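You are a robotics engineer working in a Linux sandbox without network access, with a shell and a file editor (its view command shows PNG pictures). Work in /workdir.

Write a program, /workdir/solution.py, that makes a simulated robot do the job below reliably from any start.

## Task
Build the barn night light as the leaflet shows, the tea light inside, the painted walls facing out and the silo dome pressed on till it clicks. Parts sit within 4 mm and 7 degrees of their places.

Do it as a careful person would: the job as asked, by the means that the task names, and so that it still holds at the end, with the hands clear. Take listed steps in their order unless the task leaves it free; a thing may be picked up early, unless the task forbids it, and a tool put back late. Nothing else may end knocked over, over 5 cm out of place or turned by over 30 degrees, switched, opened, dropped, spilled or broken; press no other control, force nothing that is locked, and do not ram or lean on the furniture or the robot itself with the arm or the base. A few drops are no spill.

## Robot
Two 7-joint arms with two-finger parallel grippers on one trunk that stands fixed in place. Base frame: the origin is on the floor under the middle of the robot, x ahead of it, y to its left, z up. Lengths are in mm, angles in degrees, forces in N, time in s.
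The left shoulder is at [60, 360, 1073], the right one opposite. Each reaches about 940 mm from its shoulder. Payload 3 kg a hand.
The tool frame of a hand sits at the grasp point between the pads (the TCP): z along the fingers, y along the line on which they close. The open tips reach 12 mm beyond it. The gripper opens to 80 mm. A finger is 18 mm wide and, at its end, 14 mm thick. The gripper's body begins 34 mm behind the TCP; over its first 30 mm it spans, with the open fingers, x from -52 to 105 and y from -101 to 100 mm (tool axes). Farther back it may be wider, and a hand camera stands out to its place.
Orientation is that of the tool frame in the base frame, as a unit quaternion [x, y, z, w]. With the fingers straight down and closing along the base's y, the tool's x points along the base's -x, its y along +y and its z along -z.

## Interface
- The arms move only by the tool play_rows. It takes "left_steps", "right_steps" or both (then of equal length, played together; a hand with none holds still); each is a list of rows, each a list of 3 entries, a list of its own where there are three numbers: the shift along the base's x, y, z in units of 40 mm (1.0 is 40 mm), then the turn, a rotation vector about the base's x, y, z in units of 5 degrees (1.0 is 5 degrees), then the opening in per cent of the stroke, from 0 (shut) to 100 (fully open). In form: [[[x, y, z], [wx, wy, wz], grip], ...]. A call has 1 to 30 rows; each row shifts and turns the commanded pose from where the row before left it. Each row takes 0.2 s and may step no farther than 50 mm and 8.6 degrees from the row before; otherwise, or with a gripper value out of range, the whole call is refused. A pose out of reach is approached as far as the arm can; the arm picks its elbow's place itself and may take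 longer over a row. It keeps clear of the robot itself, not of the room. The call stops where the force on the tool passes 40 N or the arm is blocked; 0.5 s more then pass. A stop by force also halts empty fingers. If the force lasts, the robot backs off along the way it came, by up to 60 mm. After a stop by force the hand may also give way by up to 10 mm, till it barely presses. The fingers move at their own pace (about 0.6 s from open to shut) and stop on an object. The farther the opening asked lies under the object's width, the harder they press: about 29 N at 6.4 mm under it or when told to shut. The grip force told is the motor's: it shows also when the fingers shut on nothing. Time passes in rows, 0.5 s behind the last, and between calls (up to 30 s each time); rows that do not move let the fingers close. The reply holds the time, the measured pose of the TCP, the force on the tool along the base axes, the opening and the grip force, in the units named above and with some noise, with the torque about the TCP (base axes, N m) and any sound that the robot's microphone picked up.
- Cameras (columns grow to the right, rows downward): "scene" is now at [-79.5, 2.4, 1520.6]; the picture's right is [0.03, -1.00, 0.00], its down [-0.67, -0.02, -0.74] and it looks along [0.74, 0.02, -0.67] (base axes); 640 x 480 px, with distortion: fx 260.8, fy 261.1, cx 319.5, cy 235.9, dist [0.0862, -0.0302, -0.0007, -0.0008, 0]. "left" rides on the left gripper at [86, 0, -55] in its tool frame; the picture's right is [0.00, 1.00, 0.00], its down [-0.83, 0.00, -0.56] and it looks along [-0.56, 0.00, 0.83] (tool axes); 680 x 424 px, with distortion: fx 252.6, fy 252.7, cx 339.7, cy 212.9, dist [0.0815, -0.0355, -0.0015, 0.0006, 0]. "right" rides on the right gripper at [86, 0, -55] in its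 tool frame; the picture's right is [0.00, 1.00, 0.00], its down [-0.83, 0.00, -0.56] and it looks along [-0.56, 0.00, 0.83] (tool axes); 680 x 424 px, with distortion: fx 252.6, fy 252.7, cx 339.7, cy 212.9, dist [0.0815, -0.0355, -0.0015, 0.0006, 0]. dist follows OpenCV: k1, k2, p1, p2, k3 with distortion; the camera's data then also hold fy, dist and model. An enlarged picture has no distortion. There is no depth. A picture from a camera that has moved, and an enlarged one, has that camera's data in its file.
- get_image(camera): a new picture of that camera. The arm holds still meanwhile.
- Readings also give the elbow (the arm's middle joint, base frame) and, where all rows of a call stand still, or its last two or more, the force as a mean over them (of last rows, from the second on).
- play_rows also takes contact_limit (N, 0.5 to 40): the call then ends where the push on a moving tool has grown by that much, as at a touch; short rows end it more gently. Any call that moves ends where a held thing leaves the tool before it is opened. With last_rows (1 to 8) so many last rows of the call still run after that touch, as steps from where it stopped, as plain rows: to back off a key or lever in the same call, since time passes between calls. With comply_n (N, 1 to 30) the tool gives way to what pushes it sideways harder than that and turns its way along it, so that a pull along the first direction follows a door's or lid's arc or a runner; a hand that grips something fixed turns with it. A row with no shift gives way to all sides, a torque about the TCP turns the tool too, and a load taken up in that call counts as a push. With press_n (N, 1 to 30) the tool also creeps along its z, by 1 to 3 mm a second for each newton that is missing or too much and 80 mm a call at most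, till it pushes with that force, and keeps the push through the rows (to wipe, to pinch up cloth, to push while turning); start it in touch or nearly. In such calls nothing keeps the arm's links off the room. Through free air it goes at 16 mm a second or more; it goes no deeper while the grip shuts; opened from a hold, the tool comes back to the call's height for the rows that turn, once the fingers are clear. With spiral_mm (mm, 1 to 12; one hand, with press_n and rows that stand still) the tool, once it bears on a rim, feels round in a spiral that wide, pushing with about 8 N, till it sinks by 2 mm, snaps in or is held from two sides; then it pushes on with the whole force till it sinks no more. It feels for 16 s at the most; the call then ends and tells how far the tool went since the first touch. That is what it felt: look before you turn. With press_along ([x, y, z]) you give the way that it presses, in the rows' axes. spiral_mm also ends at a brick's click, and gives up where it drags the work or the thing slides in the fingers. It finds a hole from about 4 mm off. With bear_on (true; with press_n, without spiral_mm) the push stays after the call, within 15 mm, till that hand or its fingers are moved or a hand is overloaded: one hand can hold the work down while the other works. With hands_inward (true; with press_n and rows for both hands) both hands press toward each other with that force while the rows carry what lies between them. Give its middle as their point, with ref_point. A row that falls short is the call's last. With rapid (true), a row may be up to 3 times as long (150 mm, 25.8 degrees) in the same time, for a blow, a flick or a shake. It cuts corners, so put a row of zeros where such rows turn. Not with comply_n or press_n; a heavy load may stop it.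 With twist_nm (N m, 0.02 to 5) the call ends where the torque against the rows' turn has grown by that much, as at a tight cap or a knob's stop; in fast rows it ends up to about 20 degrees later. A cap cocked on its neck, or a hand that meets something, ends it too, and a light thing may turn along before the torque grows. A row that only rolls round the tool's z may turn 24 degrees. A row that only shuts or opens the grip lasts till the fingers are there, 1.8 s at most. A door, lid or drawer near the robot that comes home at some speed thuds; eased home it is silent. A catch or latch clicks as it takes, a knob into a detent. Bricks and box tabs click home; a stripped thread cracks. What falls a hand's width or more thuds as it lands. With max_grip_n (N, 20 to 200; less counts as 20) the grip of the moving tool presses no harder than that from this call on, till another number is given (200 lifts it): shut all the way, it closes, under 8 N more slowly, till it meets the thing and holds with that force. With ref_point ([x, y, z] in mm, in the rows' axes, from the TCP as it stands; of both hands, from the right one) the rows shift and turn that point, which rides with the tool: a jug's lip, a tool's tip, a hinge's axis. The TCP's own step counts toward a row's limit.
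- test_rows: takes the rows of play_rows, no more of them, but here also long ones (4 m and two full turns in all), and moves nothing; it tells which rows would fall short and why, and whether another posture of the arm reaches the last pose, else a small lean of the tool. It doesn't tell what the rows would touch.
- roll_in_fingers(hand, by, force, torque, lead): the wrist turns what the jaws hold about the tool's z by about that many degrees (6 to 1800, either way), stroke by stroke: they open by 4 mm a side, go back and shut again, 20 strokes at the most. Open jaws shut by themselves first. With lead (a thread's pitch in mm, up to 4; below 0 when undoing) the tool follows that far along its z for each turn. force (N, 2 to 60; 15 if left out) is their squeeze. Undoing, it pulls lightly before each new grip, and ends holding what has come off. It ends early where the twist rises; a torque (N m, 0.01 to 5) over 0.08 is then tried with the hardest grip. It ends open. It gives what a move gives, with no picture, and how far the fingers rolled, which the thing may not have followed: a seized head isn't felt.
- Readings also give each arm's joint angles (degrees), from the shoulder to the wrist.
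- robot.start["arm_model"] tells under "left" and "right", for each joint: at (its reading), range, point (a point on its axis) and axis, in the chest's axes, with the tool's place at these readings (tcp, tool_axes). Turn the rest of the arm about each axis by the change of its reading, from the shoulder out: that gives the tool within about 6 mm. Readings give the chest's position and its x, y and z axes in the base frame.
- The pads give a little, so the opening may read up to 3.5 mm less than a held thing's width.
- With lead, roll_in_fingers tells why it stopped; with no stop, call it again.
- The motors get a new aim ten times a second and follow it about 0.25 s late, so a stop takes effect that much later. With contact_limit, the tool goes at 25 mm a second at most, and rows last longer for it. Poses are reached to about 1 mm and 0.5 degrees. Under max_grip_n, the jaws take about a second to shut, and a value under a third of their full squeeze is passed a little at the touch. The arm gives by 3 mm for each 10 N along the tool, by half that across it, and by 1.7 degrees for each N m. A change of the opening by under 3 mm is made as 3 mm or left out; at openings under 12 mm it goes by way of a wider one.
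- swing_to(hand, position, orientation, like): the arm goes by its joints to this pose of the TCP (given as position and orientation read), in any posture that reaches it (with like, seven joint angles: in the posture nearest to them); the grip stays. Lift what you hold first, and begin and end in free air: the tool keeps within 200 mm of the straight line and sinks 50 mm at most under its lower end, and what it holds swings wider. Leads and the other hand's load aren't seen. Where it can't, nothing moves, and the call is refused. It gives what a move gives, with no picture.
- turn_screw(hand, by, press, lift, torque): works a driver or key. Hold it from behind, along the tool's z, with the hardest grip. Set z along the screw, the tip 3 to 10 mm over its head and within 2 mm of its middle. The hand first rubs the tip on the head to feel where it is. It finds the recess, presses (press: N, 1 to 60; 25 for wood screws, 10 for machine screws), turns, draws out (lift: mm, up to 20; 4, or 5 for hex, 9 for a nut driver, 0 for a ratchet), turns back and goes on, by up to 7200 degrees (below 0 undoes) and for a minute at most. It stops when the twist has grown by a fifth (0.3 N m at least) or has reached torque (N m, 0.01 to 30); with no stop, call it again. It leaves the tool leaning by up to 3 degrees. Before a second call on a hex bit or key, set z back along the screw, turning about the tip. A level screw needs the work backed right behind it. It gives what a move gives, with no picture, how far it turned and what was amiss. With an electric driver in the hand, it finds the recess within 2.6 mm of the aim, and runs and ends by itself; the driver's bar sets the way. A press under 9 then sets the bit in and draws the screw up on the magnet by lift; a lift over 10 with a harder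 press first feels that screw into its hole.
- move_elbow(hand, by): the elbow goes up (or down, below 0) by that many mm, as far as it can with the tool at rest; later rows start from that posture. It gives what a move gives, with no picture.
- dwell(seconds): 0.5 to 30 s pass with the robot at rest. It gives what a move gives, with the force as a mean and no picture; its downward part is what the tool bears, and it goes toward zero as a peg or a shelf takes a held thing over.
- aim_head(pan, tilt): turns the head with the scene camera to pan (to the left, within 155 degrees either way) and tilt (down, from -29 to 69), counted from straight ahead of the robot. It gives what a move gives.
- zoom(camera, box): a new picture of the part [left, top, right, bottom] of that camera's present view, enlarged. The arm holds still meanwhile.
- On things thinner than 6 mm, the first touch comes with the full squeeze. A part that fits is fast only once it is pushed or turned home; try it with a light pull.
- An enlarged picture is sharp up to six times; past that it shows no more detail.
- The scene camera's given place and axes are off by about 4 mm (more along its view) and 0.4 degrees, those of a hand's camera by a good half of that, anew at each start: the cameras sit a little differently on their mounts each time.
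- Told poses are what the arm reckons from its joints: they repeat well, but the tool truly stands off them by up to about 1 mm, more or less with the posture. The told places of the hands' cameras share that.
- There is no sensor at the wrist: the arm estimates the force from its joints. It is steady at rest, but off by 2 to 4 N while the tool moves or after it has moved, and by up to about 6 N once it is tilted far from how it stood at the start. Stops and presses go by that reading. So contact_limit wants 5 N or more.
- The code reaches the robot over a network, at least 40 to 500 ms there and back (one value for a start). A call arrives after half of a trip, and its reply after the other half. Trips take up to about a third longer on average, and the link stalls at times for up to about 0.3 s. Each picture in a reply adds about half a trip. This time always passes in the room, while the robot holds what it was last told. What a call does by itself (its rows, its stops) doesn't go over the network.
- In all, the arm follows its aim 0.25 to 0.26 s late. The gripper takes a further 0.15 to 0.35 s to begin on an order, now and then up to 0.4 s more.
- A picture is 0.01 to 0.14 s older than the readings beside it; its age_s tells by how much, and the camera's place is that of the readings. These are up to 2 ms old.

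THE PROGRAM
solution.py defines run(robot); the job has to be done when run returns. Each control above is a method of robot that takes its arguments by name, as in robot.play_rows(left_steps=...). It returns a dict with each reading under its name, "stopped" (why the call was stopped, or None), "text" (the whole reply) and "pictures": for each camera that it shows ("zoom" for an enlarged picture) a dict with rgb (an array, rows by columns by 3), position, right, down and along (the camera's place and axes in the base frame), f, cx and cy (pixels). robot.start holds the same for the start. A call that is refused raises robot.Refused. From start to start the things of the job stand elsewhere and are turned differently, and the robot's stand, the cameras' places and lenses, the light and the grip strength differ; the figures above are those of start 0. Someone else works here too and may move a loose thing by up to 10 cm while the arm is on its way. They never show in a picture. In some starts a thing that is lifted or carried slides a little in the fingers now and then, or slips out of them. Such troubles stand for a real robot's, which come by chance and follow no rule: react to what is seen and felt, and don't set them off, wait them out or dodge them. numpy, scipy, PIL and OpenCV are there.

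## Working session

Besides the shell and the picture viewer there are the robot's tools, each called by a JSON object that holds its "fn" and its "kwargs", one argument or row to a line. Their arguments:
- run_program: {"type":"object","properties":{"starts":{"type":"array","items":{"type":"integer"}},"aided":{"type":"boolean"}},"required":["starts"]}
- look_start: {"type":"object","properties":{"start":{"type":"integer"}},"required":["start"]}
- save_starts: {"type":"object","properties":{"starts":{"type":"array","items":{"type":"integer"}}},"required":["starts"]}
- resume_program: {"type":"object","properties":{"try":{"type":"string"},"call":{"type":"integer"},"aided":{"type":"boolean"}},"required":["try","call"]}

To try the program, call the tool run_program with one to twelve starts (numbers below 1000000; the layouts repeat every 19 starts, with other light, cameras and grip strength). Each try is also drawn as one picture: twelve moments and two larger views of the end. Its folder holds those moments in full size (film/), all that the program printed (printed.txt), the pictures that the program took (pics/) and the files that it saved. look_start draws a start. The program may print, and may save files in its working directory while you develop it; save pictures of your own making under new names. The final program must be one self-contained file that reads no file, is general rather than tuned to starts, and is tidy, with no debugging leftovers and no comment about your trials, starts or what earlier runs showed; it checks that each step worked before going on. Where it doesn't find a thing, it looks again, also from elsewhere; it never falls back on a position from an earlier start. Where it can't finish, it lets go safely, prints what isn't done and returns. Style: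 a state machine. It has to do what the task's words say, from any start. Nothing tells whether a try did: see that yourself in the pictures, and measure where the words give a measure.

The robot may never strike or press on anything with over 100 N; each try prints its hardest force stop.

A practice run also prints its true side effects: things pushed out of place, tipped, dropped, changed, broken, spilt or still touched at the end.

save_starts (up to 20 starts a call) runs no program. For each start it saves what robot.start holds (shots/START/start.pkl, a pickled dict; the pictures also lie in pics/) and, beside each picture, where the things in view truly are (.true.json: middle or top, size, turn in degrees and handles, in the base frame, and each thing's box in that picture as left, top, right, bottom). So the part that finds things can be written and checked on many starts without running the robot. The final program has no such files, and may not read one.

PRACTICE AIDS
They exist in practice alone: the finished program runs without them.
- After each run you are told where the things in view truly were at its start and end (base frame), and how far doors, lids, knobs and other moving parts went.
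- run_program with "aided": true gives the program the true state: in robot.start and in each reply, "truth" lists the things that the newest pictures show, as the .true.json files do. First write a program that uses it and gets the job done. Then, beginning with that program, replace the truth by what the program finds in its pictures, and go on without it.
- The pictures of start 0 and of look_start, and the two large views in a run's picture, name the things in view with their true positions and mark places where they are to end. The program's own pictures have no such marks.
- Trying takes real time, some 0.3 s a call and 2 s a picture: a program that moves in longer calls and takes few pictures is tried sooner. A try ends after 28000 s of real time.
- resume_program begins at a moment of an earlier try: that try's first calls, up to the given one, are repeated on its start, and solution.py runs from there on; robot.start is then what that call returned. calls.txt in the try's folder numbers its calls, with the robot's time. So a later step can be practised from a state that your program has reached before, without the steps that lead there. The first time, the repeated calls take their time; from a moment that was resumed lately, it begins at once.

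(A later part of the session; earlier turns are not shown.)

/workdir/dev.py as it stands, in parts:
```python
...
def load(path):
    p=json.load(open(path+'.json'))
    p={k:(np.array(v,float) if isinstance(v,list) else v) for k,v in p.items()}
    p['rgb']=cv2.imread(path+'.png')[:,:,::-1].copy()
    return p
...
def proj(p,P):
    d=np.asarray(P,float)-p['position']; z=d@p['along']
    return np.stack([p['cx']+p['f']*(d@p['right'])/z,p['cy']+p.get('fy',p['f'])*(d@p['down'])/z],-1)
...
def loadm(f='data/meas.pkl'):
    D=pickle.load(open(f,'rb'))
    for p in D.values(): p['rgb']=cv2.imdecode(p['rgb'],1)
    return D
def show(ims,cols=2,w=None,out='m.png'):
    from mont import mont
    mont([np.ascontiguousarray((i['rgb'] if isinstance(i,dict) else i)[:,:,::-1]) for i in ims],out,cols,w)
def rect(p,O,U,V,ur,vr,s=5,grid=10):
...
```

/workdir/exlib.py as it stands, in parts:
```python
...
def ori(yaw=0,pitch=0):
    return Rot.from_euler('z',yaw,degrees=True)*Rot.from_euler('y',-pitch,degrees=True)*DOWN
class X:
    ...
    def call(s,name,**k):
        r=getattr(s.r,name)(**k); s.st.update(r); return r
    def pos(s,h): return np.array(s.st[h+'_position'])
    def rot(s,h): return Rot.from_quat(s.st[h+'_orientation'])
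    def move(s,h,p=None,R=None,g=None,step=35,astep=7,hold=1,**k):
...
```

View /workdir/m.png

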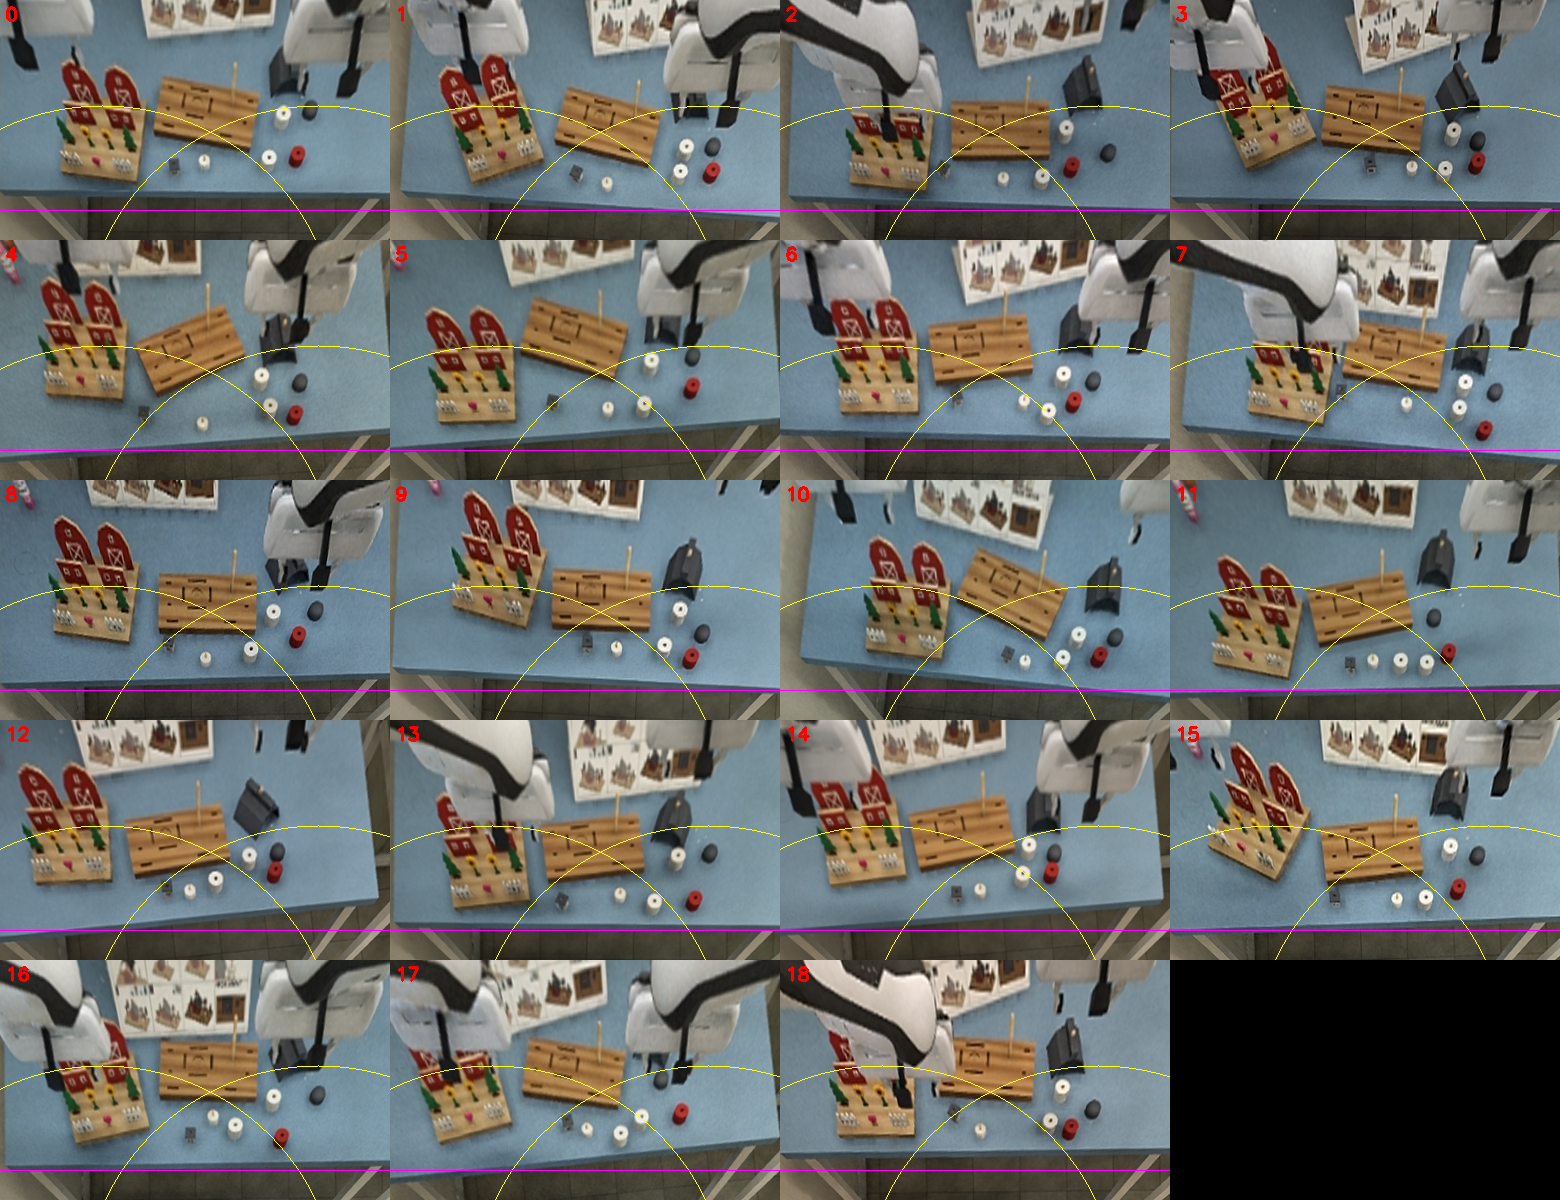

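```bash
cd /workdir; cat > ba.py <<'E'
from dev import *
from scipy.spatial.transform import Rotation as Rot
from scipy.optimize import least_squares
from scipy.ndimage import gaussian_filter1d
np.set_printoptions(suppress=True,precision=2,linewidth=160)
def corr(p,c):
    R=Rot.from_quat(p['st'][p['hand']+'_orientation']).as_matrix()
    dR=R@Rot.from_rotvec(np.radians(c[3:6])).as_matrix()@R.T
    q=dict(p);q['position']=p['position']+R@c[:3]
    for k in('right','down','along'):q[k]=dR@p[k]
    if len(c)>6:q['f']=p['f']*(1+c[6]/100)
    return q
def search(p,P,Q,rad):
    a=proj(p,P);t=proj(p,Q)-a;t/=np.linalg.norm(t,axis=1)[:,None];n=np.c_[-t[:,1],t[:,0]]
    s=np.arange(-rad-3,rad+3.01,.5)
    m=(a[:,None]+s[None,:,None]*n[:,None]).astype('f')
    im=p['rgb'].astype('f')
    v=sum(cv2.remap(im,m[...,0]+np.float32(k)*t[:,:1].astype('f'),m[...,1]+np.float32(k)*t[:,1:].astype('f'),cv2.INTER_LINEAR) for k in(-1,0,1))/3
    g=np.linalg.norm(gaussian_filter1d(v,1.5,axis=1,order=1),axis=2)
    i=g[:,6:-6].argmax(1)+6;r=np.arange(len(P))
    d=s[i]+.5*.5*(g[r,i-1]-g[r,i+1])/np.minimum(g[r,i-1]-2*g[r,i]+g[r,i+1],-1e-6)
    ok=(g[r,i]>3)&(i>6)&(i<len(s)-7)&(a[:,0]>rad+4)&(a[:,0]<676-rad)&(a[:,1]>rad+4)&(a[:,1]<420-rad)
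    return a+d[:,None]*n,n,ok
if __name__=='__main__':
    D=loadm()
    S=np.array([[-35,66,60.4,8.4],[-35,-22,60.4,8.4],[-79,22,8.4,48.4],[9,22,8.4,48.4],[-128,58,18.4,8.4],[134,58,18.4,8.4],[-125,-12,12.4,8.4],[128,-14,12.4,8.4],[-115,-66,38.4,8.4],[75,-66,38.4,8.4]])
    def pts(x):
        P=[];Q=[]
        for k,(u,v,w,h) in enumerate(list(x[21:61].reshape(-1,4))+[[0,0,320,176]]):
            c=np.array([[-w,-h],[w,-h],[w,h],[-w,h],[-w,-h]])/2+[u,v]
            for j in range(4):
                t=np.linspace(.25,.75,5)[:,None] if k<10 else np.linspace(.03,.97,25)[:,None]
                P.append(c[j]+t*(c[j+1]-c[j]));Q.append(c[j]+(t+.01)*(c[j+1]-c[j]))
        t=np.linspace(0,6.2,30)
        P.append(x[18:20]+x[20]*np.c_[np.cos(t),np.sin(t)]);Q.append(x[18:20]+x[20]*np.c_[np.cos(t+.01),np.sin(t+.01)])
        R=Rot.from_euler('z',x[3],degrees=True).as_matrix()[:,:2]
        return np.vstack(P)@R.T+x[:3],np.vstack(Q)@R.T+x[:3]
    x=np.r_[803,5,763,-100.7,np.zeros(14),-35,22,18.4,S.ravel()]
    K=[f'board{h}{i}' for h in 'LR' for i in range(4)]
    cam=lambda k,x:corr(D[k],x[4:11] if 'L' in k else x[11:18])
    x0=x.copy()
    for it,rad in enumerate((7,6,4,3,2,2)):
        P,Q=pts(x);O=[search(cam(k,x),P,Q,rad) for k in K]
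        def res(x,sep=False):
            P,_=pts(x);r=[((proj(cam(k,x),P)-m)*n).sum(1)[ok] for k,(m,n,ok) in zip(K,O)]
            return r if sep else np.concatenate(r+[(x[18:]-x0[18:])*(30 if it<3 else .01),x[[10,17]]*FW])
        FW=float(__import__('sys').argv[1])
        x=least_squares(res,x,loss='soft_l1' if it<3 else 'cauchy',f_scale=.5).x
    print([round(float(np.median(abs(r))),2) for r in res(x,True)])
    print(x[:4],x[4:11],x[11:18],x[18:21]);print(x[21:].reshape(-1,4))
    np.save('data/cal0.npy',x)
E
python3 ba.py 0.01 | head -2; python3 ba.py 1000
```

```text
[0.08, 0.13, 0.13, 0.16, 0.09, 0.14, 0.07, 0.75]
[ 802.74    5.2   762.18 -100.82] [ 1.34 -0.38  2.23  0.05 -0.14  0.16  0.2 ] [ 1.17  1.59  0.55 -0.21 -0.33  0.44  0.44] [-34.85  21.94  18.59]
[0.09, 0.13, 0.14, 0.16, 0.11, 0.15, 0.08, 0.7]
[ 802.75    5.18  762.32 -100.81] [ 0.94 -0.37  2.45  0.06 -0.11  0.16  0.  ] [ 0.29  1.62  1.23 -0.2  -0.28  0.44  0.  ] [-34.87  21.92  18.59]
[[ -34.87   66.04   60.27    8.25]
 [ -34.92  -21.98   60.31    8.38]
 [ -78.89   22.04    8.3    48.25]
 [   9.1    22.02    8.2    48.24]
 [-127.94   58.07   18.29    8.25]
 [ 134.06   57.97   18.36    8.21]
 [-124.96  -11.95   12.35    8.31]
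 [ 128.02  -14.     12.33    8.29]
 [-114.93  -65.98   38.48    8.48]
 [  75.06  -65.94   38.52    8.47]]
```

```bash
cd /workdir; python3 -c "
from ba import *
D=loadm();x=np.load('data/cal0.npy')
cam=lambda k:corr(D[k],x[4:11] if D[k]['hand']=='left' else x[11:18])
ims=[]
for t,ur,vr,s,g in (('gable_a',(-56,56),(-96,22),6,5),('pine_a',(-42,42),(-76,12),8,5),('sun_a',(-28,28),(-59,0),12,2.5),('heart_a',(-20,20),(-39,3),16.8,2.5)):
    p=cam(t);R=Rot.from_quat(p['st']['left_orientation']).as_matrix();O=np.array(p['st']['left_position'])
    ims.append(rect(p,O-4*R[:,1],-R[:,0],-R[:,2],ur,vr,s,g))
show(ims)
a=np.radians(-98);U=np.array([np.cos(a),np.sin(a),0]);V=np.array([-np.sin(a),np.cos(a),0]);Z=[0,0,1]
p=cam('rack1')
ims=[rect(p,np.array([824,265,758])-4*V,U,Z,(-56,56),(-5,105),4.5,5),rect(p,np.array([755,275,758])-4*V,U,Z,(-46,46),(-5,65),5.4,5),rect(p,np.array([690,316,758])-4*V,U,Z,(-30,30),(-3,59),8,5)]
p=cam('fence_b');O=np.array(p['st']['left_position'])
ims.append(rect(p,O+[0,-4,0],[1,0,0],Z,(-32,32),(-40,15),7.8,2.5))
p=cam('fence_self');O=np.array(p['st']['left_position'])
ims.append(rect(p,O+[-4,0,0],[0,-1,0],Z,(-32,32),(-40,15),7.8,2.5))
ims.append(rect(cam('rack1'),np.array([630,356,758])-4*V,U,Z,(-20,20),(-3,37),12.4,2.5))
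show(ims,3,out='m1.png')
"
```

```text
(no output)
```

View /workdir/m.png

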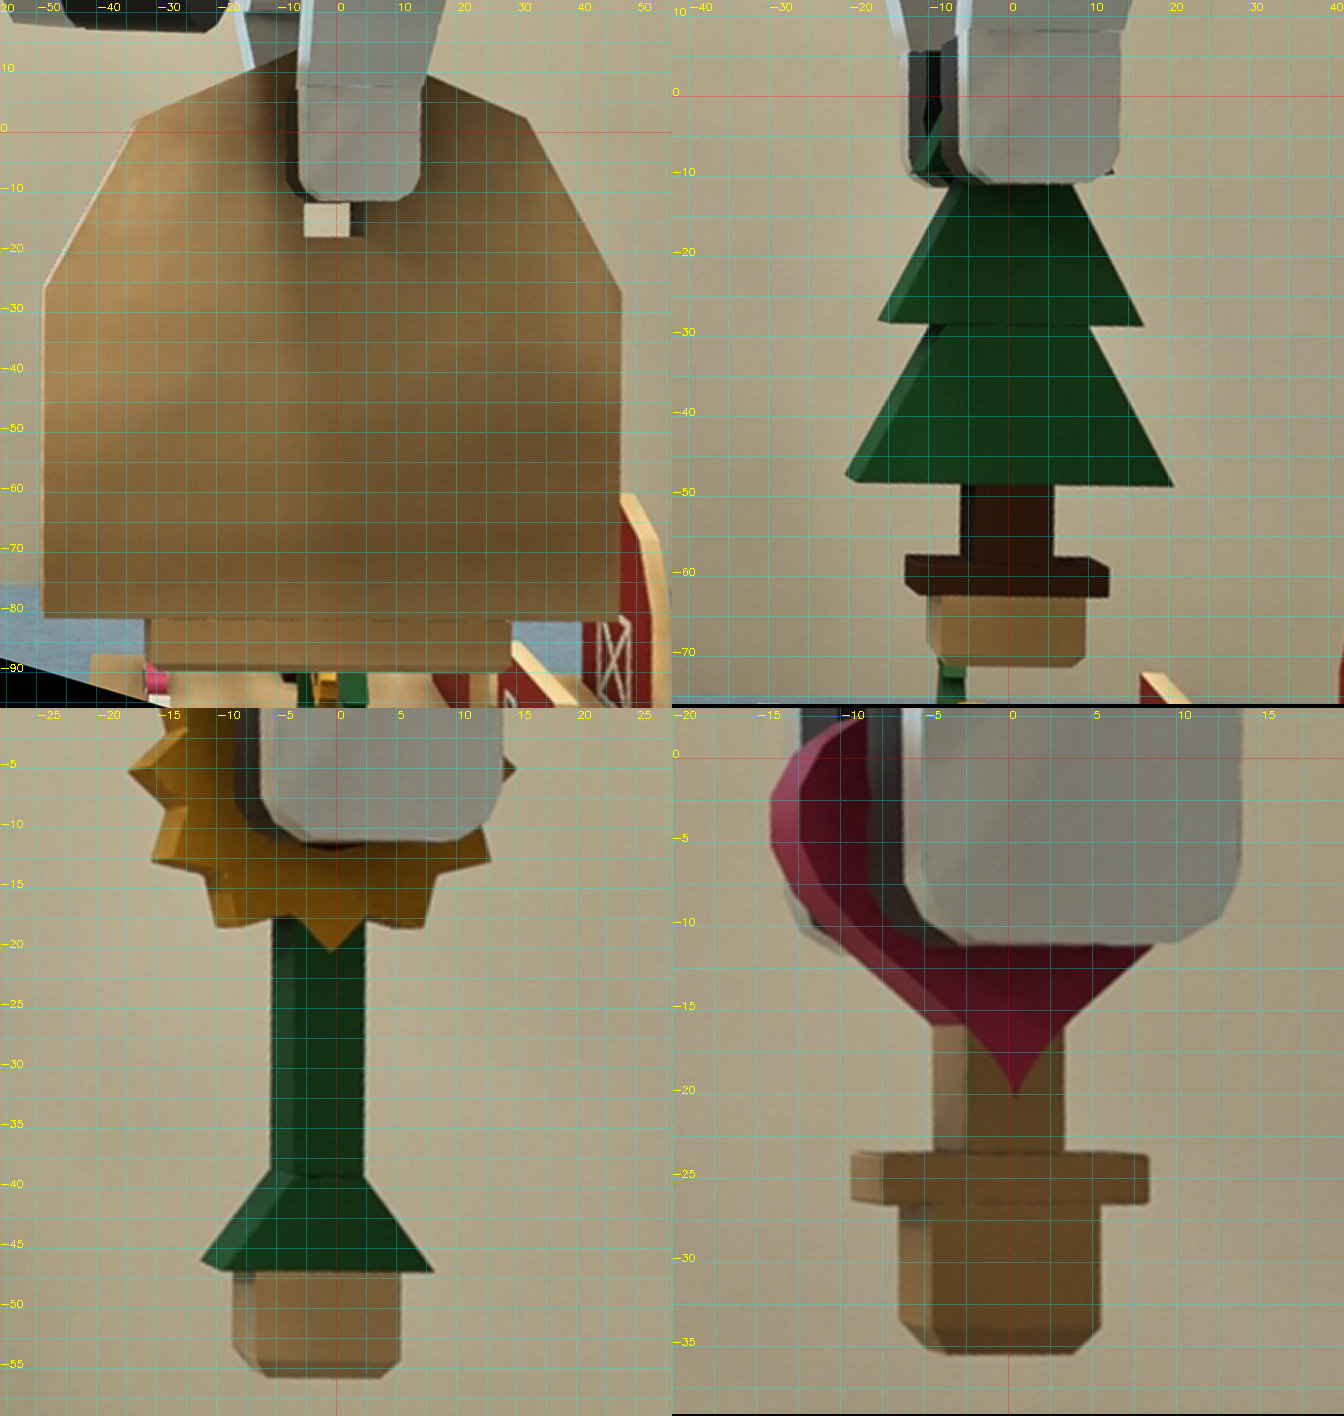

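View /workdir/m1.png

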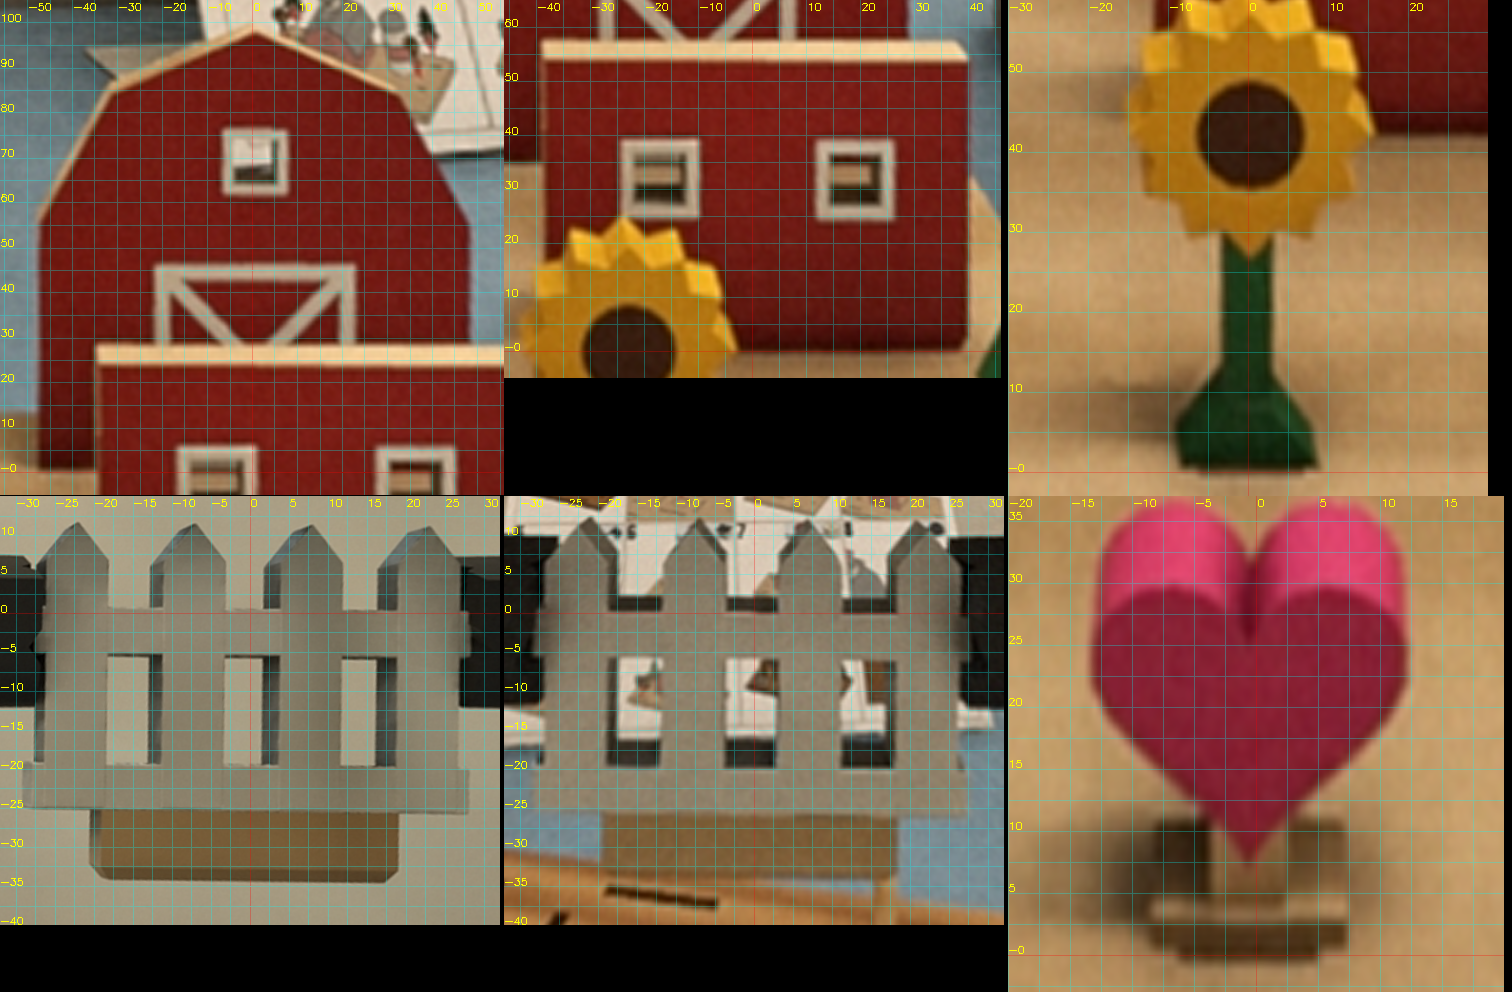

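```bash
cd /workdir; python3 -c "
from ba import *
D=loadm();x=np.load('data/cal0.npy')
cam=lambda k:corr(D[k],x[4:11] if D[k]['hand']=='left' else x[11:18])
def ax(a):
    a=np.radians(a);return np.array([np.cos(a),np.sin(a),0]),np.array([-np.sin(a),np.cos(a),0])
Z=np.array([0,0,1.])
def facing(p,O):
    d=O-p['position'];return ax(np.degrees(np.arctan2(d[1],d[0]))-90)[0]
U,V=ax(-87);O=np.array([928,-264,740.])
ims=[rect(cam('roof1'),O-54*V,U,Z,(-62,62),(-5,85),5.6,5),rect(cam('roof0'),O+66*Z,U,V,(-62,62),(-62,62),4.1,5)]
U,V=ax(-85);O=np.array([629,112,740.])
ims+=[np.hstack([rect(cam('cup0'),O-14*V,U,Z,(-22,22),(-4,40),8,2.5),rect(cam('cup1'),O+28*Z,U,V,(-22,22),(-22,22),8,2.5)])]
p=cam('tea0');O=np.array([650,13,740.])
q=cam('boardL3');U,V=ax(x[3]);O2=x[:3]+78*U+34*V
ims+=[np.hstack([rect(p,O,facing(p,O),Z,(-22,22),(-4,40),8,2.5),rect(q,O2,facing(q,O2),Z,(-22,22),(66,110),8,2.5)])]
p=cam('dome0');ims.append(p['rgb'][::-1,::-1])
p=cam('cupola_v');ims.append(p['rgb'][::-1,::-1])
show(ims)
"
```

```text
(no output)
```

View /workdir/m.png

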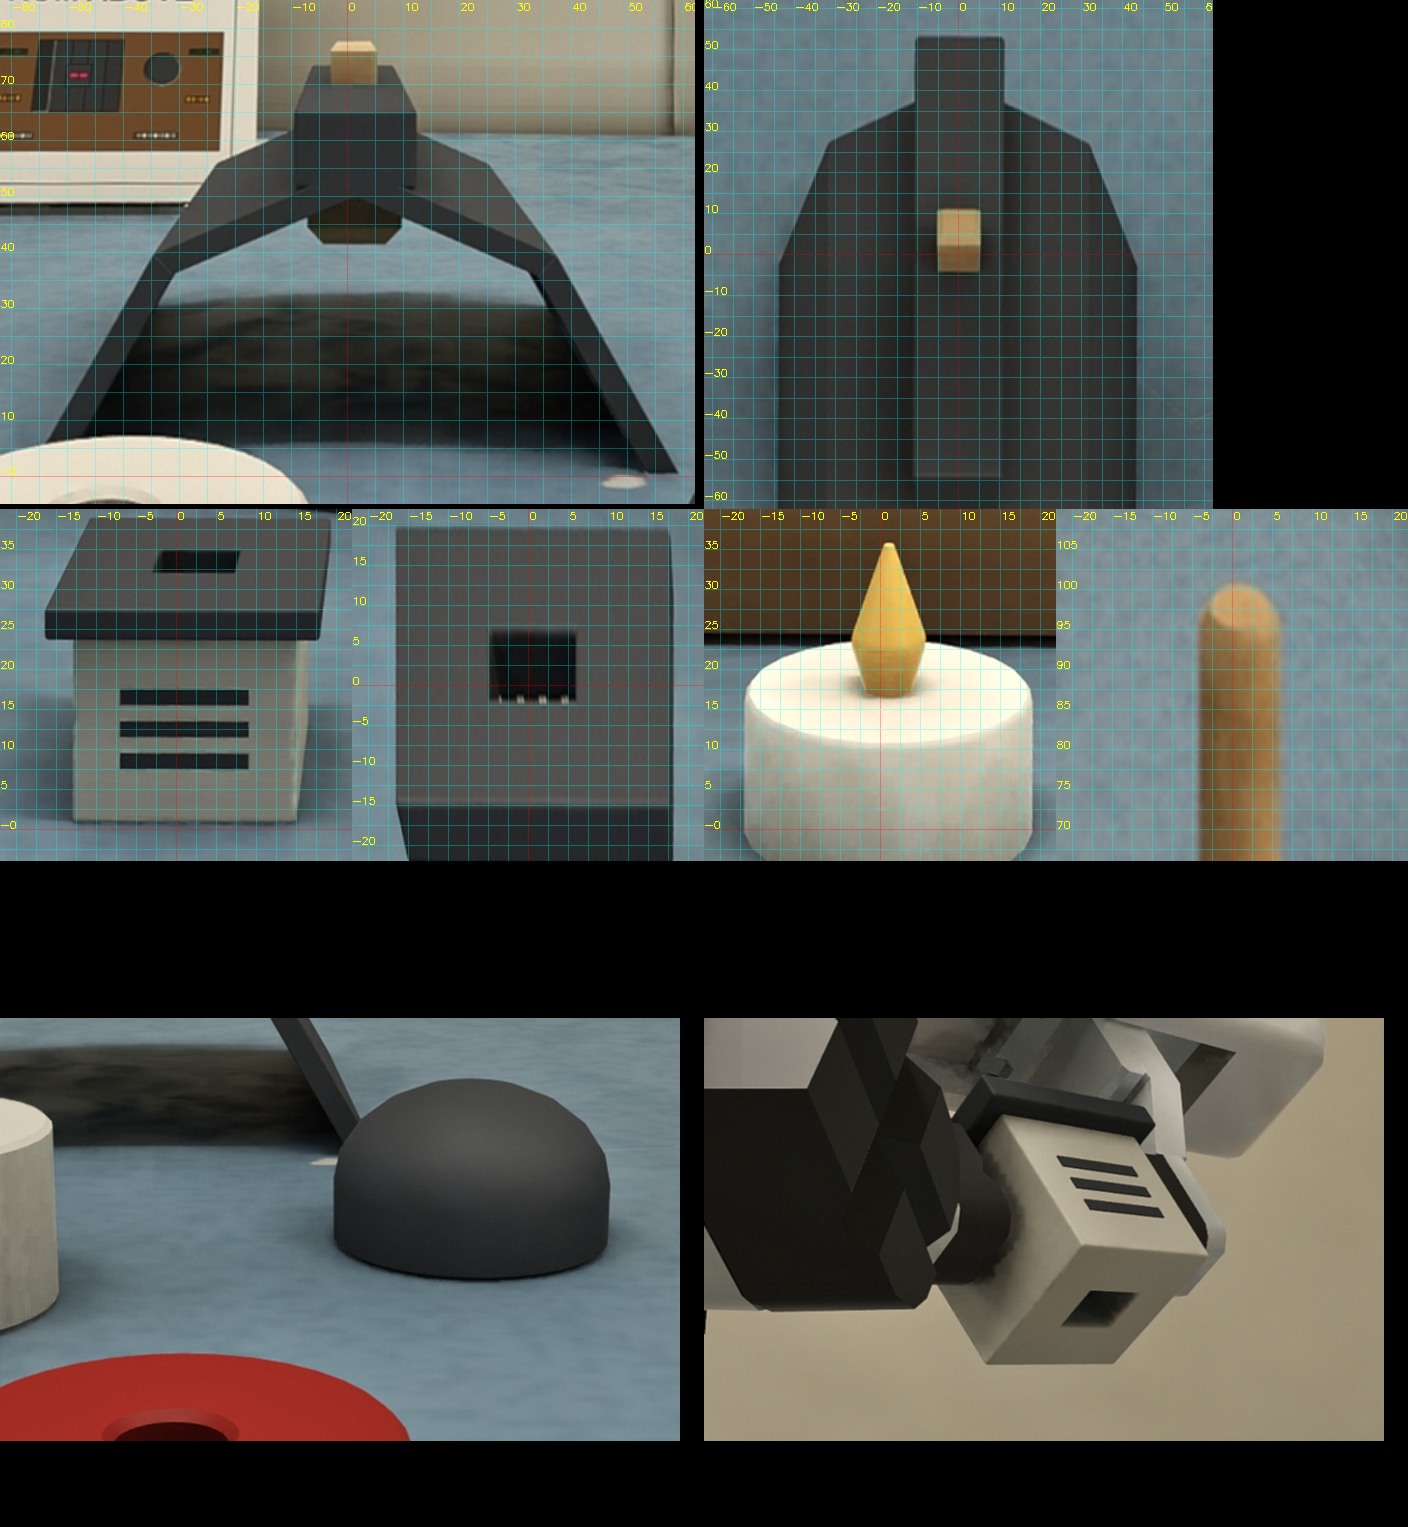

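```bash
cd /workdir
cat exlib.py > solution.py; cat >> solution.py <<'E'
def run(robot):
    x=X(robot)
    np.set_printoptions(suppress=True)
    def tr(n,i=0):
        t=[t for t in x.st['truth'] if t['name']==n][i]; return np.array(t['centre']),t['yaw']
    def bp(u,v,z):
        c,a=tr('barn base board'); p=c+Rot.from_euler('z',a,degrees=True).apply([u,v,0]); p[2]=762+z; return p
    def az(h,p): return np.degrees(np.arctan2(p[1]-(360 if h=='left' else -360),p[0]-60))
    for h,s in(('left',1),('right',-1)):
        r=x.call('swing_to',hand=h,position=[430,520*s,1050],orientation=[0,1,0,0],like=[-23,-10,0,135,0,55,-23]); print(r['time'],r[h+'_joint angles'])
    x.call('get_image',camera='scene')
    c,a=tr('plywood sunflower',1)
    x.move('left',[c[0],c[1],900],ori(a,0),g=30); x.move('left',[c[0],c[1],797],step=10); x.move('left',g=0,hold=4)
    for d in ([-20,0,0],[-20,0,0],[0,20,0],[0,20,0],[20,0,0]):
        x.move('left',x.pos('left')+d,step=4); print('rack',x.pos('left'),x.st['left_wrist_force'],x.st['left_opening'],x.st['left_grasp_force'],tr('plywood sunflower',1),tr('barn gable'))
    x.move('left',g=30,hold=3); x.move('left',x.pos('left')+[0,0,150])
    p=bp(-35,22,0); R=ori(az('left',p),35); p=p-R.apply([7,0,11])
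    x.move('left',p+[-20,0,130],R,g=0); x.move('left',p+[0,0,6],R); r=x.move('left',p+[0,0,-10],step=1,contact_limit=6); print(p,x.pos('left'),x.st['left_wrist_force'],x.st['left_joint angles'])
    z=x.pos('left')[2]+0.5
    for i in range(3):
        q=x.pos('left')+[-20,0,0];q[2]=z
        x.move('left',q,R,step=4); print('recess',x.pos('left'),x.st['left_wrist_force'],tr('barn base board'))
    x.move('left',x.pos('left')+[3,0,150]); x.move('left',[430,520,1050],ori(0,0))
    p=bp(78,34,45); R=ori(az('right',p),30)
    x.move('right',p+[-60,0,130],R,g=40); p=bp(78,34,72); x.move('right',p+[0,0,50],R); x.move('right',p,R,step=8,contact_limit=10); x.move('right',g=0,hold=4)
    print(x.st['right_joint angles'],x.st['right_opening'],x.st['right_grasp_force'])
    for i in range(4):
        x.move('right',x.pos('right')+[-25,0,0],R,step=5); print('dowel',x.pos('right'),x.st['right_wrist_force'],tr('barn base board'))
    x.move('right',g=40,hold=3); x.move('right',x.pos('right')+[0,0,100])
E
```

```text
(no output)
```

{"fn": "run_program", "kwargs": {
  "starts": [5,4],
  "aided": true
}}

```text
start 5: the program ran to its end; ended at 76 s after 31 calls; force stops 0; side effects: none; picture: runs/009_start5/film.png
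truly, at the start (base frame, mm): barn base board middle [844.0, 82.0, 801.0], turned -106.0 degrees; barn gable middle [809.0, 471.0, 802.0], turned -88.0 degrees; barn gable middle [813.0, 343.0, 802.0], turned -88.0 degrees; barn side wall middle [739.0, 469.0, 780.0], turned -88.0 degrees; barn side wall middle [743.0, 341.0, 780.0], turned -88.0 degrees; plywood pine middle [668.0, 503.0, 791.0], turned -88.0 degrees; plywood pine middle [674.0, 303.0, 791.0], turned -88.0 degrees; plywood sunflower middle [670.0, 435.0, 782.0], turned -88.0 degrees; plywood sunflower middle [672.0, 371.0, 782.0], turned -88.0 degrees; picket fence middle [603.0, 483.0, 772.0], turned -88.0 degrees; picket fence middle [609.0, 319.0, 772.0], turned -88.0 degrees; battery tea light middle [621.0, -29.0, 757.0], turned -118.0 degrees; barn roof middle [896.0, -212.0, 777.0], turned -95.0 degrees; cupola middle [634.0, 151.0, 754.0], turned -102.0 degrees; heart finial middle [606.0, 401.0, 768.0], turned -88.0 degrees; silo ring middle [624.0, -146.0, 755.0], turned -108.0 degrees
truly, at the end (base frame, mm): barn base board middle [767.0, 82.0, 801.0], turned -122.0 degrees; barn gable middle [791.0, 501.0, 802.0], turned -91.0 degrees; barn gable middle [788.0, 373.0, 802.0], turned -91.0 degrees; barn side wall middle [721.0, 503.0, 780.0], turned -91.0 degrees; barn side wall middle [718.0, 375.0, 780.0], turned -91.0 degrees; plywood pine middle [651.0, 540.0, 791.0], turned -91.0 degrees; plywood pine middle [648.0, 341.0, 791.0], turned -91.0 degrees; plywood sunflower middle [650.0, 472.0, 782.0], turned -91.0 degrees; plywood sunflower middle [649.0, 408.0, 782.0], turned -88.0 degrees; picket fence middle [586.0, 523.0, 772.0], turned -91.0 degrees; picket fence middle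 [583.0, 359.0, 772.0], turned -91.0 degrees; battery tea light middle [614.0, -31.0, 757.0], turned -111.0 degrees; barn roof middle [896.0, -212.0, 777.0], turned -95.0 degrees; cupola middle [634.0, 151.0, 754.0], turned -102.0 degrees; heart finial middle [585.0, 441.0, 768.0], turned -91.0 degrees; silo ring middle [624.0, -146.0, 755.0], turned -108.0 degrees
1.8 [-23.5, -23.8, 0.2, 146.5, 0.0, 57.3, -23.3]
3.8 [-23.1, -23.9, -0.3, 146.6, -0.1, 57.3, -23.2]
rack [654.4 372.3 799.2] [6.8, 0.0, 0.4] 8.0 38.0 (array([655., 371., 783.]), -88.0) (array([796., 467., 802.]), -90.0)
rack [633.7 372.5 799.4] [6.8, 0.2, 0.8] 8.0 38.5 (array([634., 371., 784.]), -88.0) (array([778., 463., 802.]), -92.0)
rack [632.2 388.4 798.7] [0.6, -8.4, 1.1] 8.0 37.9 (array([632., 387., 783.]), -89.0) (array([778., 473., 802.]), -93.0)
rack [632.1 407.5 798.3] [-1.1, -8.7, 1.3] 8.0 37.8 (array([632., 405., 783.]), -89.0) (array([778., 490., 802.]), -94.0)
rack [650.  411.9 798.3] [-6.5, -0.1, 2.0] 8.0 37.9 (array([650., 410., 783.]), -88.0) (array([791., 501., 802.]), -91.0)
STOP stopped in row 11 (left hand): the force on the tool changed by as much as was asked; the commanded pose now lies on the row's line, as far along as the tool got
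[874.24517329 109.74914168 775.02570754] [875.2 109.1 775.6] [0.2, 0.5, 1.5] [19.9, 71.2, -3.6, 61.7, 8.3, 12.7, -4.7]
recess [855.1 109.5 777. ] [2.0, 0.8, 1.3] (array([844.,  82., 801.]), -106.0)
recess [835.6 109.7 777. ] [2.1, 1.0, 3.8] (array([844.,  82., 801.]), -106.0)
recess [815.8 109.  777. ] [3.2, 1.1, 3.8] (array([839.,  82., 801.]), -105.0)
[18.1, 68.9, 10.6, 54.9, -16.5, 27.3, 7.9] 9.9 38.6
dowel [828.4  -3.5 833.8] [3.2, -3.1, -0.3] (array([822.,  80., 801.]), -108.0)
dowel [802.8  -3.9 833.4] [3.3, -4.6, 0.0] (array([803.,  81., 801.]), -112.0)
dowel [776.4  -1.9 832.7] [1.7, -2.9, -0.8] (array([784.,  83., 801.]), -117.0)
dowel [752.1  -0.7 833.6] [2.4, -0.5, -1.3] (array([768.,  83., 801.]), -122.0)

start 4: the program ran to its end; ended at 67 s after 31 calls; force stops 1, the hardest at 40 N; side effects: none; picture: runs/009_start4/film.png
truly, at the start (base frame, mm): barn base board middle [823.0, 68.0, 801.0], turned -66.0 degrees; barn gable middle [908.0, 464.0, 802.0], turned -94.0 degrees; barn gable middle [899.0, 337.0, 802.0], turned -94.0 degrees; barn side wall middle [838.0, 469.0, 780.0], turned -94.0 degrees; barn side wall middle [830.0, 341.0, 780.0], turned -94.0 degrees; plywood pine middle [770.0, 509.0, 791.0], turned -94.0 degrees; plywood pine middle [757.0, 310.0, 791.0], turned -94.0 degrees; plywood sunflower middle [766.0, 442.0, 782.0], turned -94.0 degrees; plywood sunflower middle [762.0, 378.0, 782.0], turned -94.0 degrees; picket fence middle [704.0, 496.0, 772.0], turned -94.0 degrees; picket fence middle [694.0, 332.0, 772.0], turned -94.0 degrees; battery tea light middle [585.0, 25.0, 757.0], turned -89.0 degrees; barn roof middle [846.0, -227.0, 777.0], turned -82.0 degrees; cupola middle [610.0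, 215.0, 754.0], turned -95.0 degrees; heart finial middle [699.0, 414.0, 768.0], turned -94.0 degrees; silo ring middle [630.0, -194.0, 755.0], turned -80.0 degrees
truly, at the end (base frame, mm): barn base board middle [822.0, 68.0, 801.0], turned -66.0 degrees; barn gable middle [889.0, 491.0, 802.0], turned -97.0 degrees; barn gable middle [872.0, 365.0, 802.0], turned -97.0 degrees; barn side wall middle [819.0, 500.0, 780.0], turned -97.0 degrees; barn side wall middle [803.0, 374.0, 780.0], turned -97.0 degrees; plywood pine middle [754.0, 545.0, 791.0], turned -97.0 degrees; plywood pine middle [729.0, 347.0, 791.0], turned -98.0 degrees; plywood sunflower middle [746.0, 478.0, 782.0], turned -98.0 degrees; plywood sunflower middle [738.0, 415.0, 782.0], turned -94.0 degrees; picket fence middle [688.0, 536.0, 772.0], turned -97.0 degrees; picket fence middle [667.0, 373.0, 772.0], turned -98.0 degrees; battery tea light middle [585.0, 25.0, 757.0], turned -89.0 degrees; barn roof middle [846.0, -227.0, 777.0], turned -82.0 degrees; cupola middle [610.0, 215.0, 754.0], turned -95.0 degrees; heart finial middle [678.0, 454.0, 768.0], turned -97.0 degrees; silo ring middle [630.0, -194.0, 755.0], turned -80.0 degrees
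1.7 [-23.4, -24.0, 0.0, 146.7, -0.2, 57.3, -23.2]
4.4 [-23.1, -23.7, -0.1, 146.5, -0.3, 57.3, -22.8]
rack [744.1 378.7 798.8] [6.9, 2.4, 2.1] 8.0 31.6 (array([744., 378., 784.]), -94.0) (array([894., 461., 802.]), -95.0)
rack [724.1 378.4 798.7] [9.2, 1.6, 1.3] 8.0 31.3 (array([724., 377., 785.]), -94.0) (array([876., 456., 802.]), -97.0)
rack [722.2 396.  798.2] [2.2, -4.6, 2.5] 8.0 31.5 (array([722., 394., 784.]), -94.0) (array([876., 465., 802.]), -99.0)
rack [721.8 415.6 798. ] [0.1, -5.9, 0.9] 8.0 31.0 (array([721., 413., 784.]), -95.0) (array([875., 483., 802.]), -99.0)
rack [739.8 418.8 796.8] [-7.0, -0.6, 1.2] 8.0 31.0 (array([739., 416., 783.]), -94.0) (array([889., 491., 802.]), -97.0)
STOP stopped in row 9 (left hand): the force on the tool passed its limit at 40 N (the readings are from after the stop); the commanded pose is now the measured one
[828.31536092 109.10087729 775.02570754] [828.9 109.2 775.7] [2.2, 3.0, 0.7] [20.6, 62.1, -2.1, 79.8, 9.3, 3.8, -7.1]
recess [809.2 109.4 777.2] [1.7, 0.7, 4.5] (array([823.,  68., 801.]), -66.0)
recess [789.6 108.7 777.2] [4.3, -0.8, 5.6] (array([822.,  68., 801.]), -66.0)
recess [770.4 108.8 777.4] [5.1, 1.8, 9.0] (array([822.,  68., 801.]), -66.0)
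[21.7, 79.8, 9.4, 27.0, -11.1, 43.7, 2.7] 0.0 24.8
dowel [851.8   9.5 883.2] [2.0, 0.0, 3.9] (array([822.,  68., 801.]), -66.0)
dowel [826.8   9.5 883.2] [1.5, 0.9, 2.7] (array([822.,  68., 801.]), -66.0)
dowel [801.8   9.6 883.1] [1.3, 1.3, 2.5] (array([822.,  68., 801.]), -66.0)
dowel [777.1   9.7 883. ] [1.9, 1.1, 3.9] (array([822.,  68., 801.]), -66.0)
```

```bash
cd /workdir
cat > lay.py <<'E'
from dev import *
L=[]
for i in range(19):
    p=pickle.load(open(f'shots/{i}/start.pkl','rb'))['pictures']['scene']
    ys=np.arange(-400,400,20.);xs=np.arange(400,700,2.)
    P=np.stack(np.broadcast_arrays(xs[:,None],ys[None,:],740.),-1)-p['position']
    z=P@p['along'];a=P@p['right']/z;b=P@p['down']/z;r=a*a+b*b;k=1+p['dist'][0]*r+p['dist'][1]*r*r
    im=cv2.remap(p['rgb'],(p['cx']+p['f']*a*k).astype('f'),(p['cy']+p['fy']*b*k).astype('f'),cv2.INTER_CUBIC).astype(float)
    bl=im[...,2]-im[...,0];e=xs[(bl>0.7*np.percentile(bl,85)).argmax(0)]
    ok=np.ones(len(e),bool)
    for _ in range(4): c=np.polyfit(ys[ok],e[ok],1);ok=abs(np.polyval(c,ys)-e)<max(4,np.percentile(abs(np.polyval(c,ys)-e),70))
    T={}
    for cc in ['scene','left','right']:
        for t in json.load(open(f'shots/{i}/pics/000_{cc}.true.json'))['things']: T.setdefault(t['name'],t)
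    B=T['barn base board'];H=T['heart finial'];a=np.radians(H['yaw']+90)
    L.append(dict(edge=c,board=np.r_[B['centre'][:2],B['yaw']+90],rack=np.r_[np.array(H['centre'][:2])+102*np.array([np.cos(a),np.sin(a)]),H['yaw']+90]))
pickle.dump(L,open('data/lay.pkl','wb'))
def pt(B,u,v):
    a=np.radians(B[...,2]);return np.stack([B[...,0]+v*np.cos(a)+u*np.sin(a),B[...,1]+v*np.sin(a)-u*np.cos(a)],-1)
def sd(B,P,w,h):
    a=np.radians(B[...,2]);d=P-B[...,:2];v=d[...,0]*np.cos(a)+d[...,1]*np.sin(a);u=d[...,0]*np.sin(a)-d[...,1]*np.cos(a)
    return np.maximum(abs(u)-w,abs(v)-h)
G=np.stack(np.meshgrid(np.arange(560,760,4.),np.arange(-150,220,4.),np.arange(-70,20,2.)),-1).reshape(-1,3)
S=np.array([60,360]);SR=np.array([60,-360])
for i,l in enumerate(L):
  s=f"{i} edge {l['edge'][1]:.0f} {np.degrees(l['edge'][0]):.0f} B {l['board']} K {l['rack'].round()}"
  for sh in (0,35):
    K=l['rack']+[0,sh,0]
    reach=np.max([np.linalg.norm(pt(G,*q)-S,axis=-1) for q in [(145,58),(172,-14),(-35,66),(-150,58)]],0)
    gap=np.min([sd(K,pt(G,160*a,88*b),125,130) for a in(-1,1) for b in(-1,1)]+[sd(G,pt(K,125*a,130*b),160,88) for a in(-1,1) for b in(-1,1)],0)
    ins=np.min([(lambda q:q[:,0]-np.polyval(l['edge'],q[:,1]))(pt(G,160*a,-88)) for a in(-1,1)],0)
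    sc=np.where((reach<785)&(gap>12),ins,-1e3);j=sc.argmax()
    s+=f" | {G[j]} in {ins[j]:.0f}"
  print(s)
E
python3 lay.py
```

```text
0 edge 561 -0 B [803.   5. -11.] K [731. 342.  -8.] | [656.  50.  -8.] in -15 | [668.  78.  -4.] in 8
1 edge 516 3 B [776. -32. -14.] K [761. 340.  18.] | [616.  10.  -4.] in 9 | [640.  38.  -4.] in 32
2 edge 519 1 B [764. -34.   1.] K [707. 321.  -6.] | [636.  30.  -6.] in 14 | [660.  62.  -6.] in 38
3 edge 532 -0 B [775.  23.  -7.] K [791. 378.  24.] | [668.  46. -14.] in 11 | [656.  74.   0.] in 35
4 edge 527 -5 B [823.  68.  24.] K [801. 407.  -4.] | [680. 110.   0.] in 60 | [704. 146.  -2.] in 82
5 edge 559 -5 B [844.  82. -16.] K [708. 405.   2.] | [668. 102.   4.] in 27 | [688. 138.   4.] in 50
6 edge 551 0 B [809.  30.   8.] K [733. 359.   1.] | [648.  54.  -2.] in 4 | [672.  90.  -2.] in 28
7 edge 523 5 B [811. -53.  -9.] K [736. 288.  -9.] | [624.   2. -10.] in -2 | [644.  34.  -8.] in 20
8 edge 542 -2 B [775.  13.   0.] K [794. 378.  -8.] | [680.  90.  -6.] in 31 | [704. 122.  -8.] in 51
9 edge 536 3 B [780. -14.  -2.] K [853. 318. -16.] | [680.  58. -16.] in 18 | [700.  86. -16.] in 37
10 edge 537 5 B [811. -72. -24.] K [746. 267.  -7.] | [596. -18.  -6.] in -29 | [624.  14.  -6.] in -4
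11 edge 505 -2 B [783.  52.  12.] K [705. 390. -11.] | [656.  78.   2.] in 65 | [676. 110.   2.] in 86
12 edge 550 -7 B [788. 106.  11.] K [784. 455.   3.] | [688. 146.   6.] in 65 | [704. 182.   6.] in 85
13 edge 518 -0 B [766.  22.   7.] K [714. 369.   6.] | [644.  58.   0.] in 38 | [668.  90.   0.] in 62
14 edge 558 -5 B [814.  88.  12.] K [789. 414.   8.] | [664.  98.   4.] in 24 | [684. 134.   4.] in 47
15 edge 524 -3 B [762.  26.   7.] K [840. 396. -27.] | [680. 118.   2.] in 71 | [692. 146.   2.] in 85
16 edge 523 -2 B [823.  10.  -2.] K [740. 359.  13.] | [628.  34.   0.] in 13 | [652.  70.   0.] in 38
17 edge 545 -7 B [811.  93.  -8.] K [741. 456.  16.] | [680. 130.   6.] in 59 | [696. 166.   6.] in 80
18 edge 563 -1 B [819.  17.  -4.] K [735. 374.   0.] | [656.  74.   0.] in 3 | [680. 110.   0.] in 27
```

```bash
cd /workdir; cat exlib.py > solution.py; cat >> solution.py <<'E'
def run(robot):
    x=X(robot)
    np.set_printoptions(suppress=True,precision=2)
    def tr(n,i=0):
        t=[t for t in x.st['truth'] if t['name']==n][i]; return np.array(t['centre']),t['yaw']
    def bp(u,v,z):
        c,a=tr('barn base board'); p=c+Rot.from_euler('z',a,degrees=True).apply([u,v,0]); p[2]=762+z; return p
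    def az(h,p): return np.degrees(np.arctan2(p[1]-(360 if h=='left' else -360),p[0]-60))
    T=np.array([700,-300,850.]);R=ori(80,0)
    for k in range(2):
        for dz in (30,30,30,30,20,20,10):
            x.move('right',T+[0,0,dz],R,step=35 if dz==30 else 2); print(dz,x.pos('right')-T-[0,0,dz],(x.rot('right')*R.inv()).as_rotvec(degrees=True))
        T=np.array([850,-330,850.])
    x.move('right',[500,-400,1000],ori(0,0))
    F=Rot.from_euler('z',180,degrees=True)
    p=bp(-35,22,0); a=az('left',p); R=ori(a,25)*F; p=p-R.apply([-7,0,11.5])
    x.move('left',[600,300,1000],ori(a-90,0),g=0)
    x.move('left',p+[-20,0,100],R,g=0); x.call('get_image',camera='left'); x.move('left',p+[0,0,2],R); r=x.move('left',p+[0,0,-8],step=0.4,contact_limit=6); print(p,x.pos('left'),x.st['left_wrist_force'],x.st['left_joint angles'])
    z=x.pos('left')[2]+0.3
    for d in ([-20,0,0],[-30,0,0],[-30,0,0],[0,20,0],[-30,10,0],[0,-30,0]):
        q=x.pos('left')+d;q[2]=z
        x.move('left',q,R,step=4); print('recess',x.pos('left'),x.st['left_wrist_force'],tr('barn base board'),x.st['left_joint angles'][4:6])
    x.move('left',x.pos('left')+[3,0,150])
E
```

```text
(no output)
```

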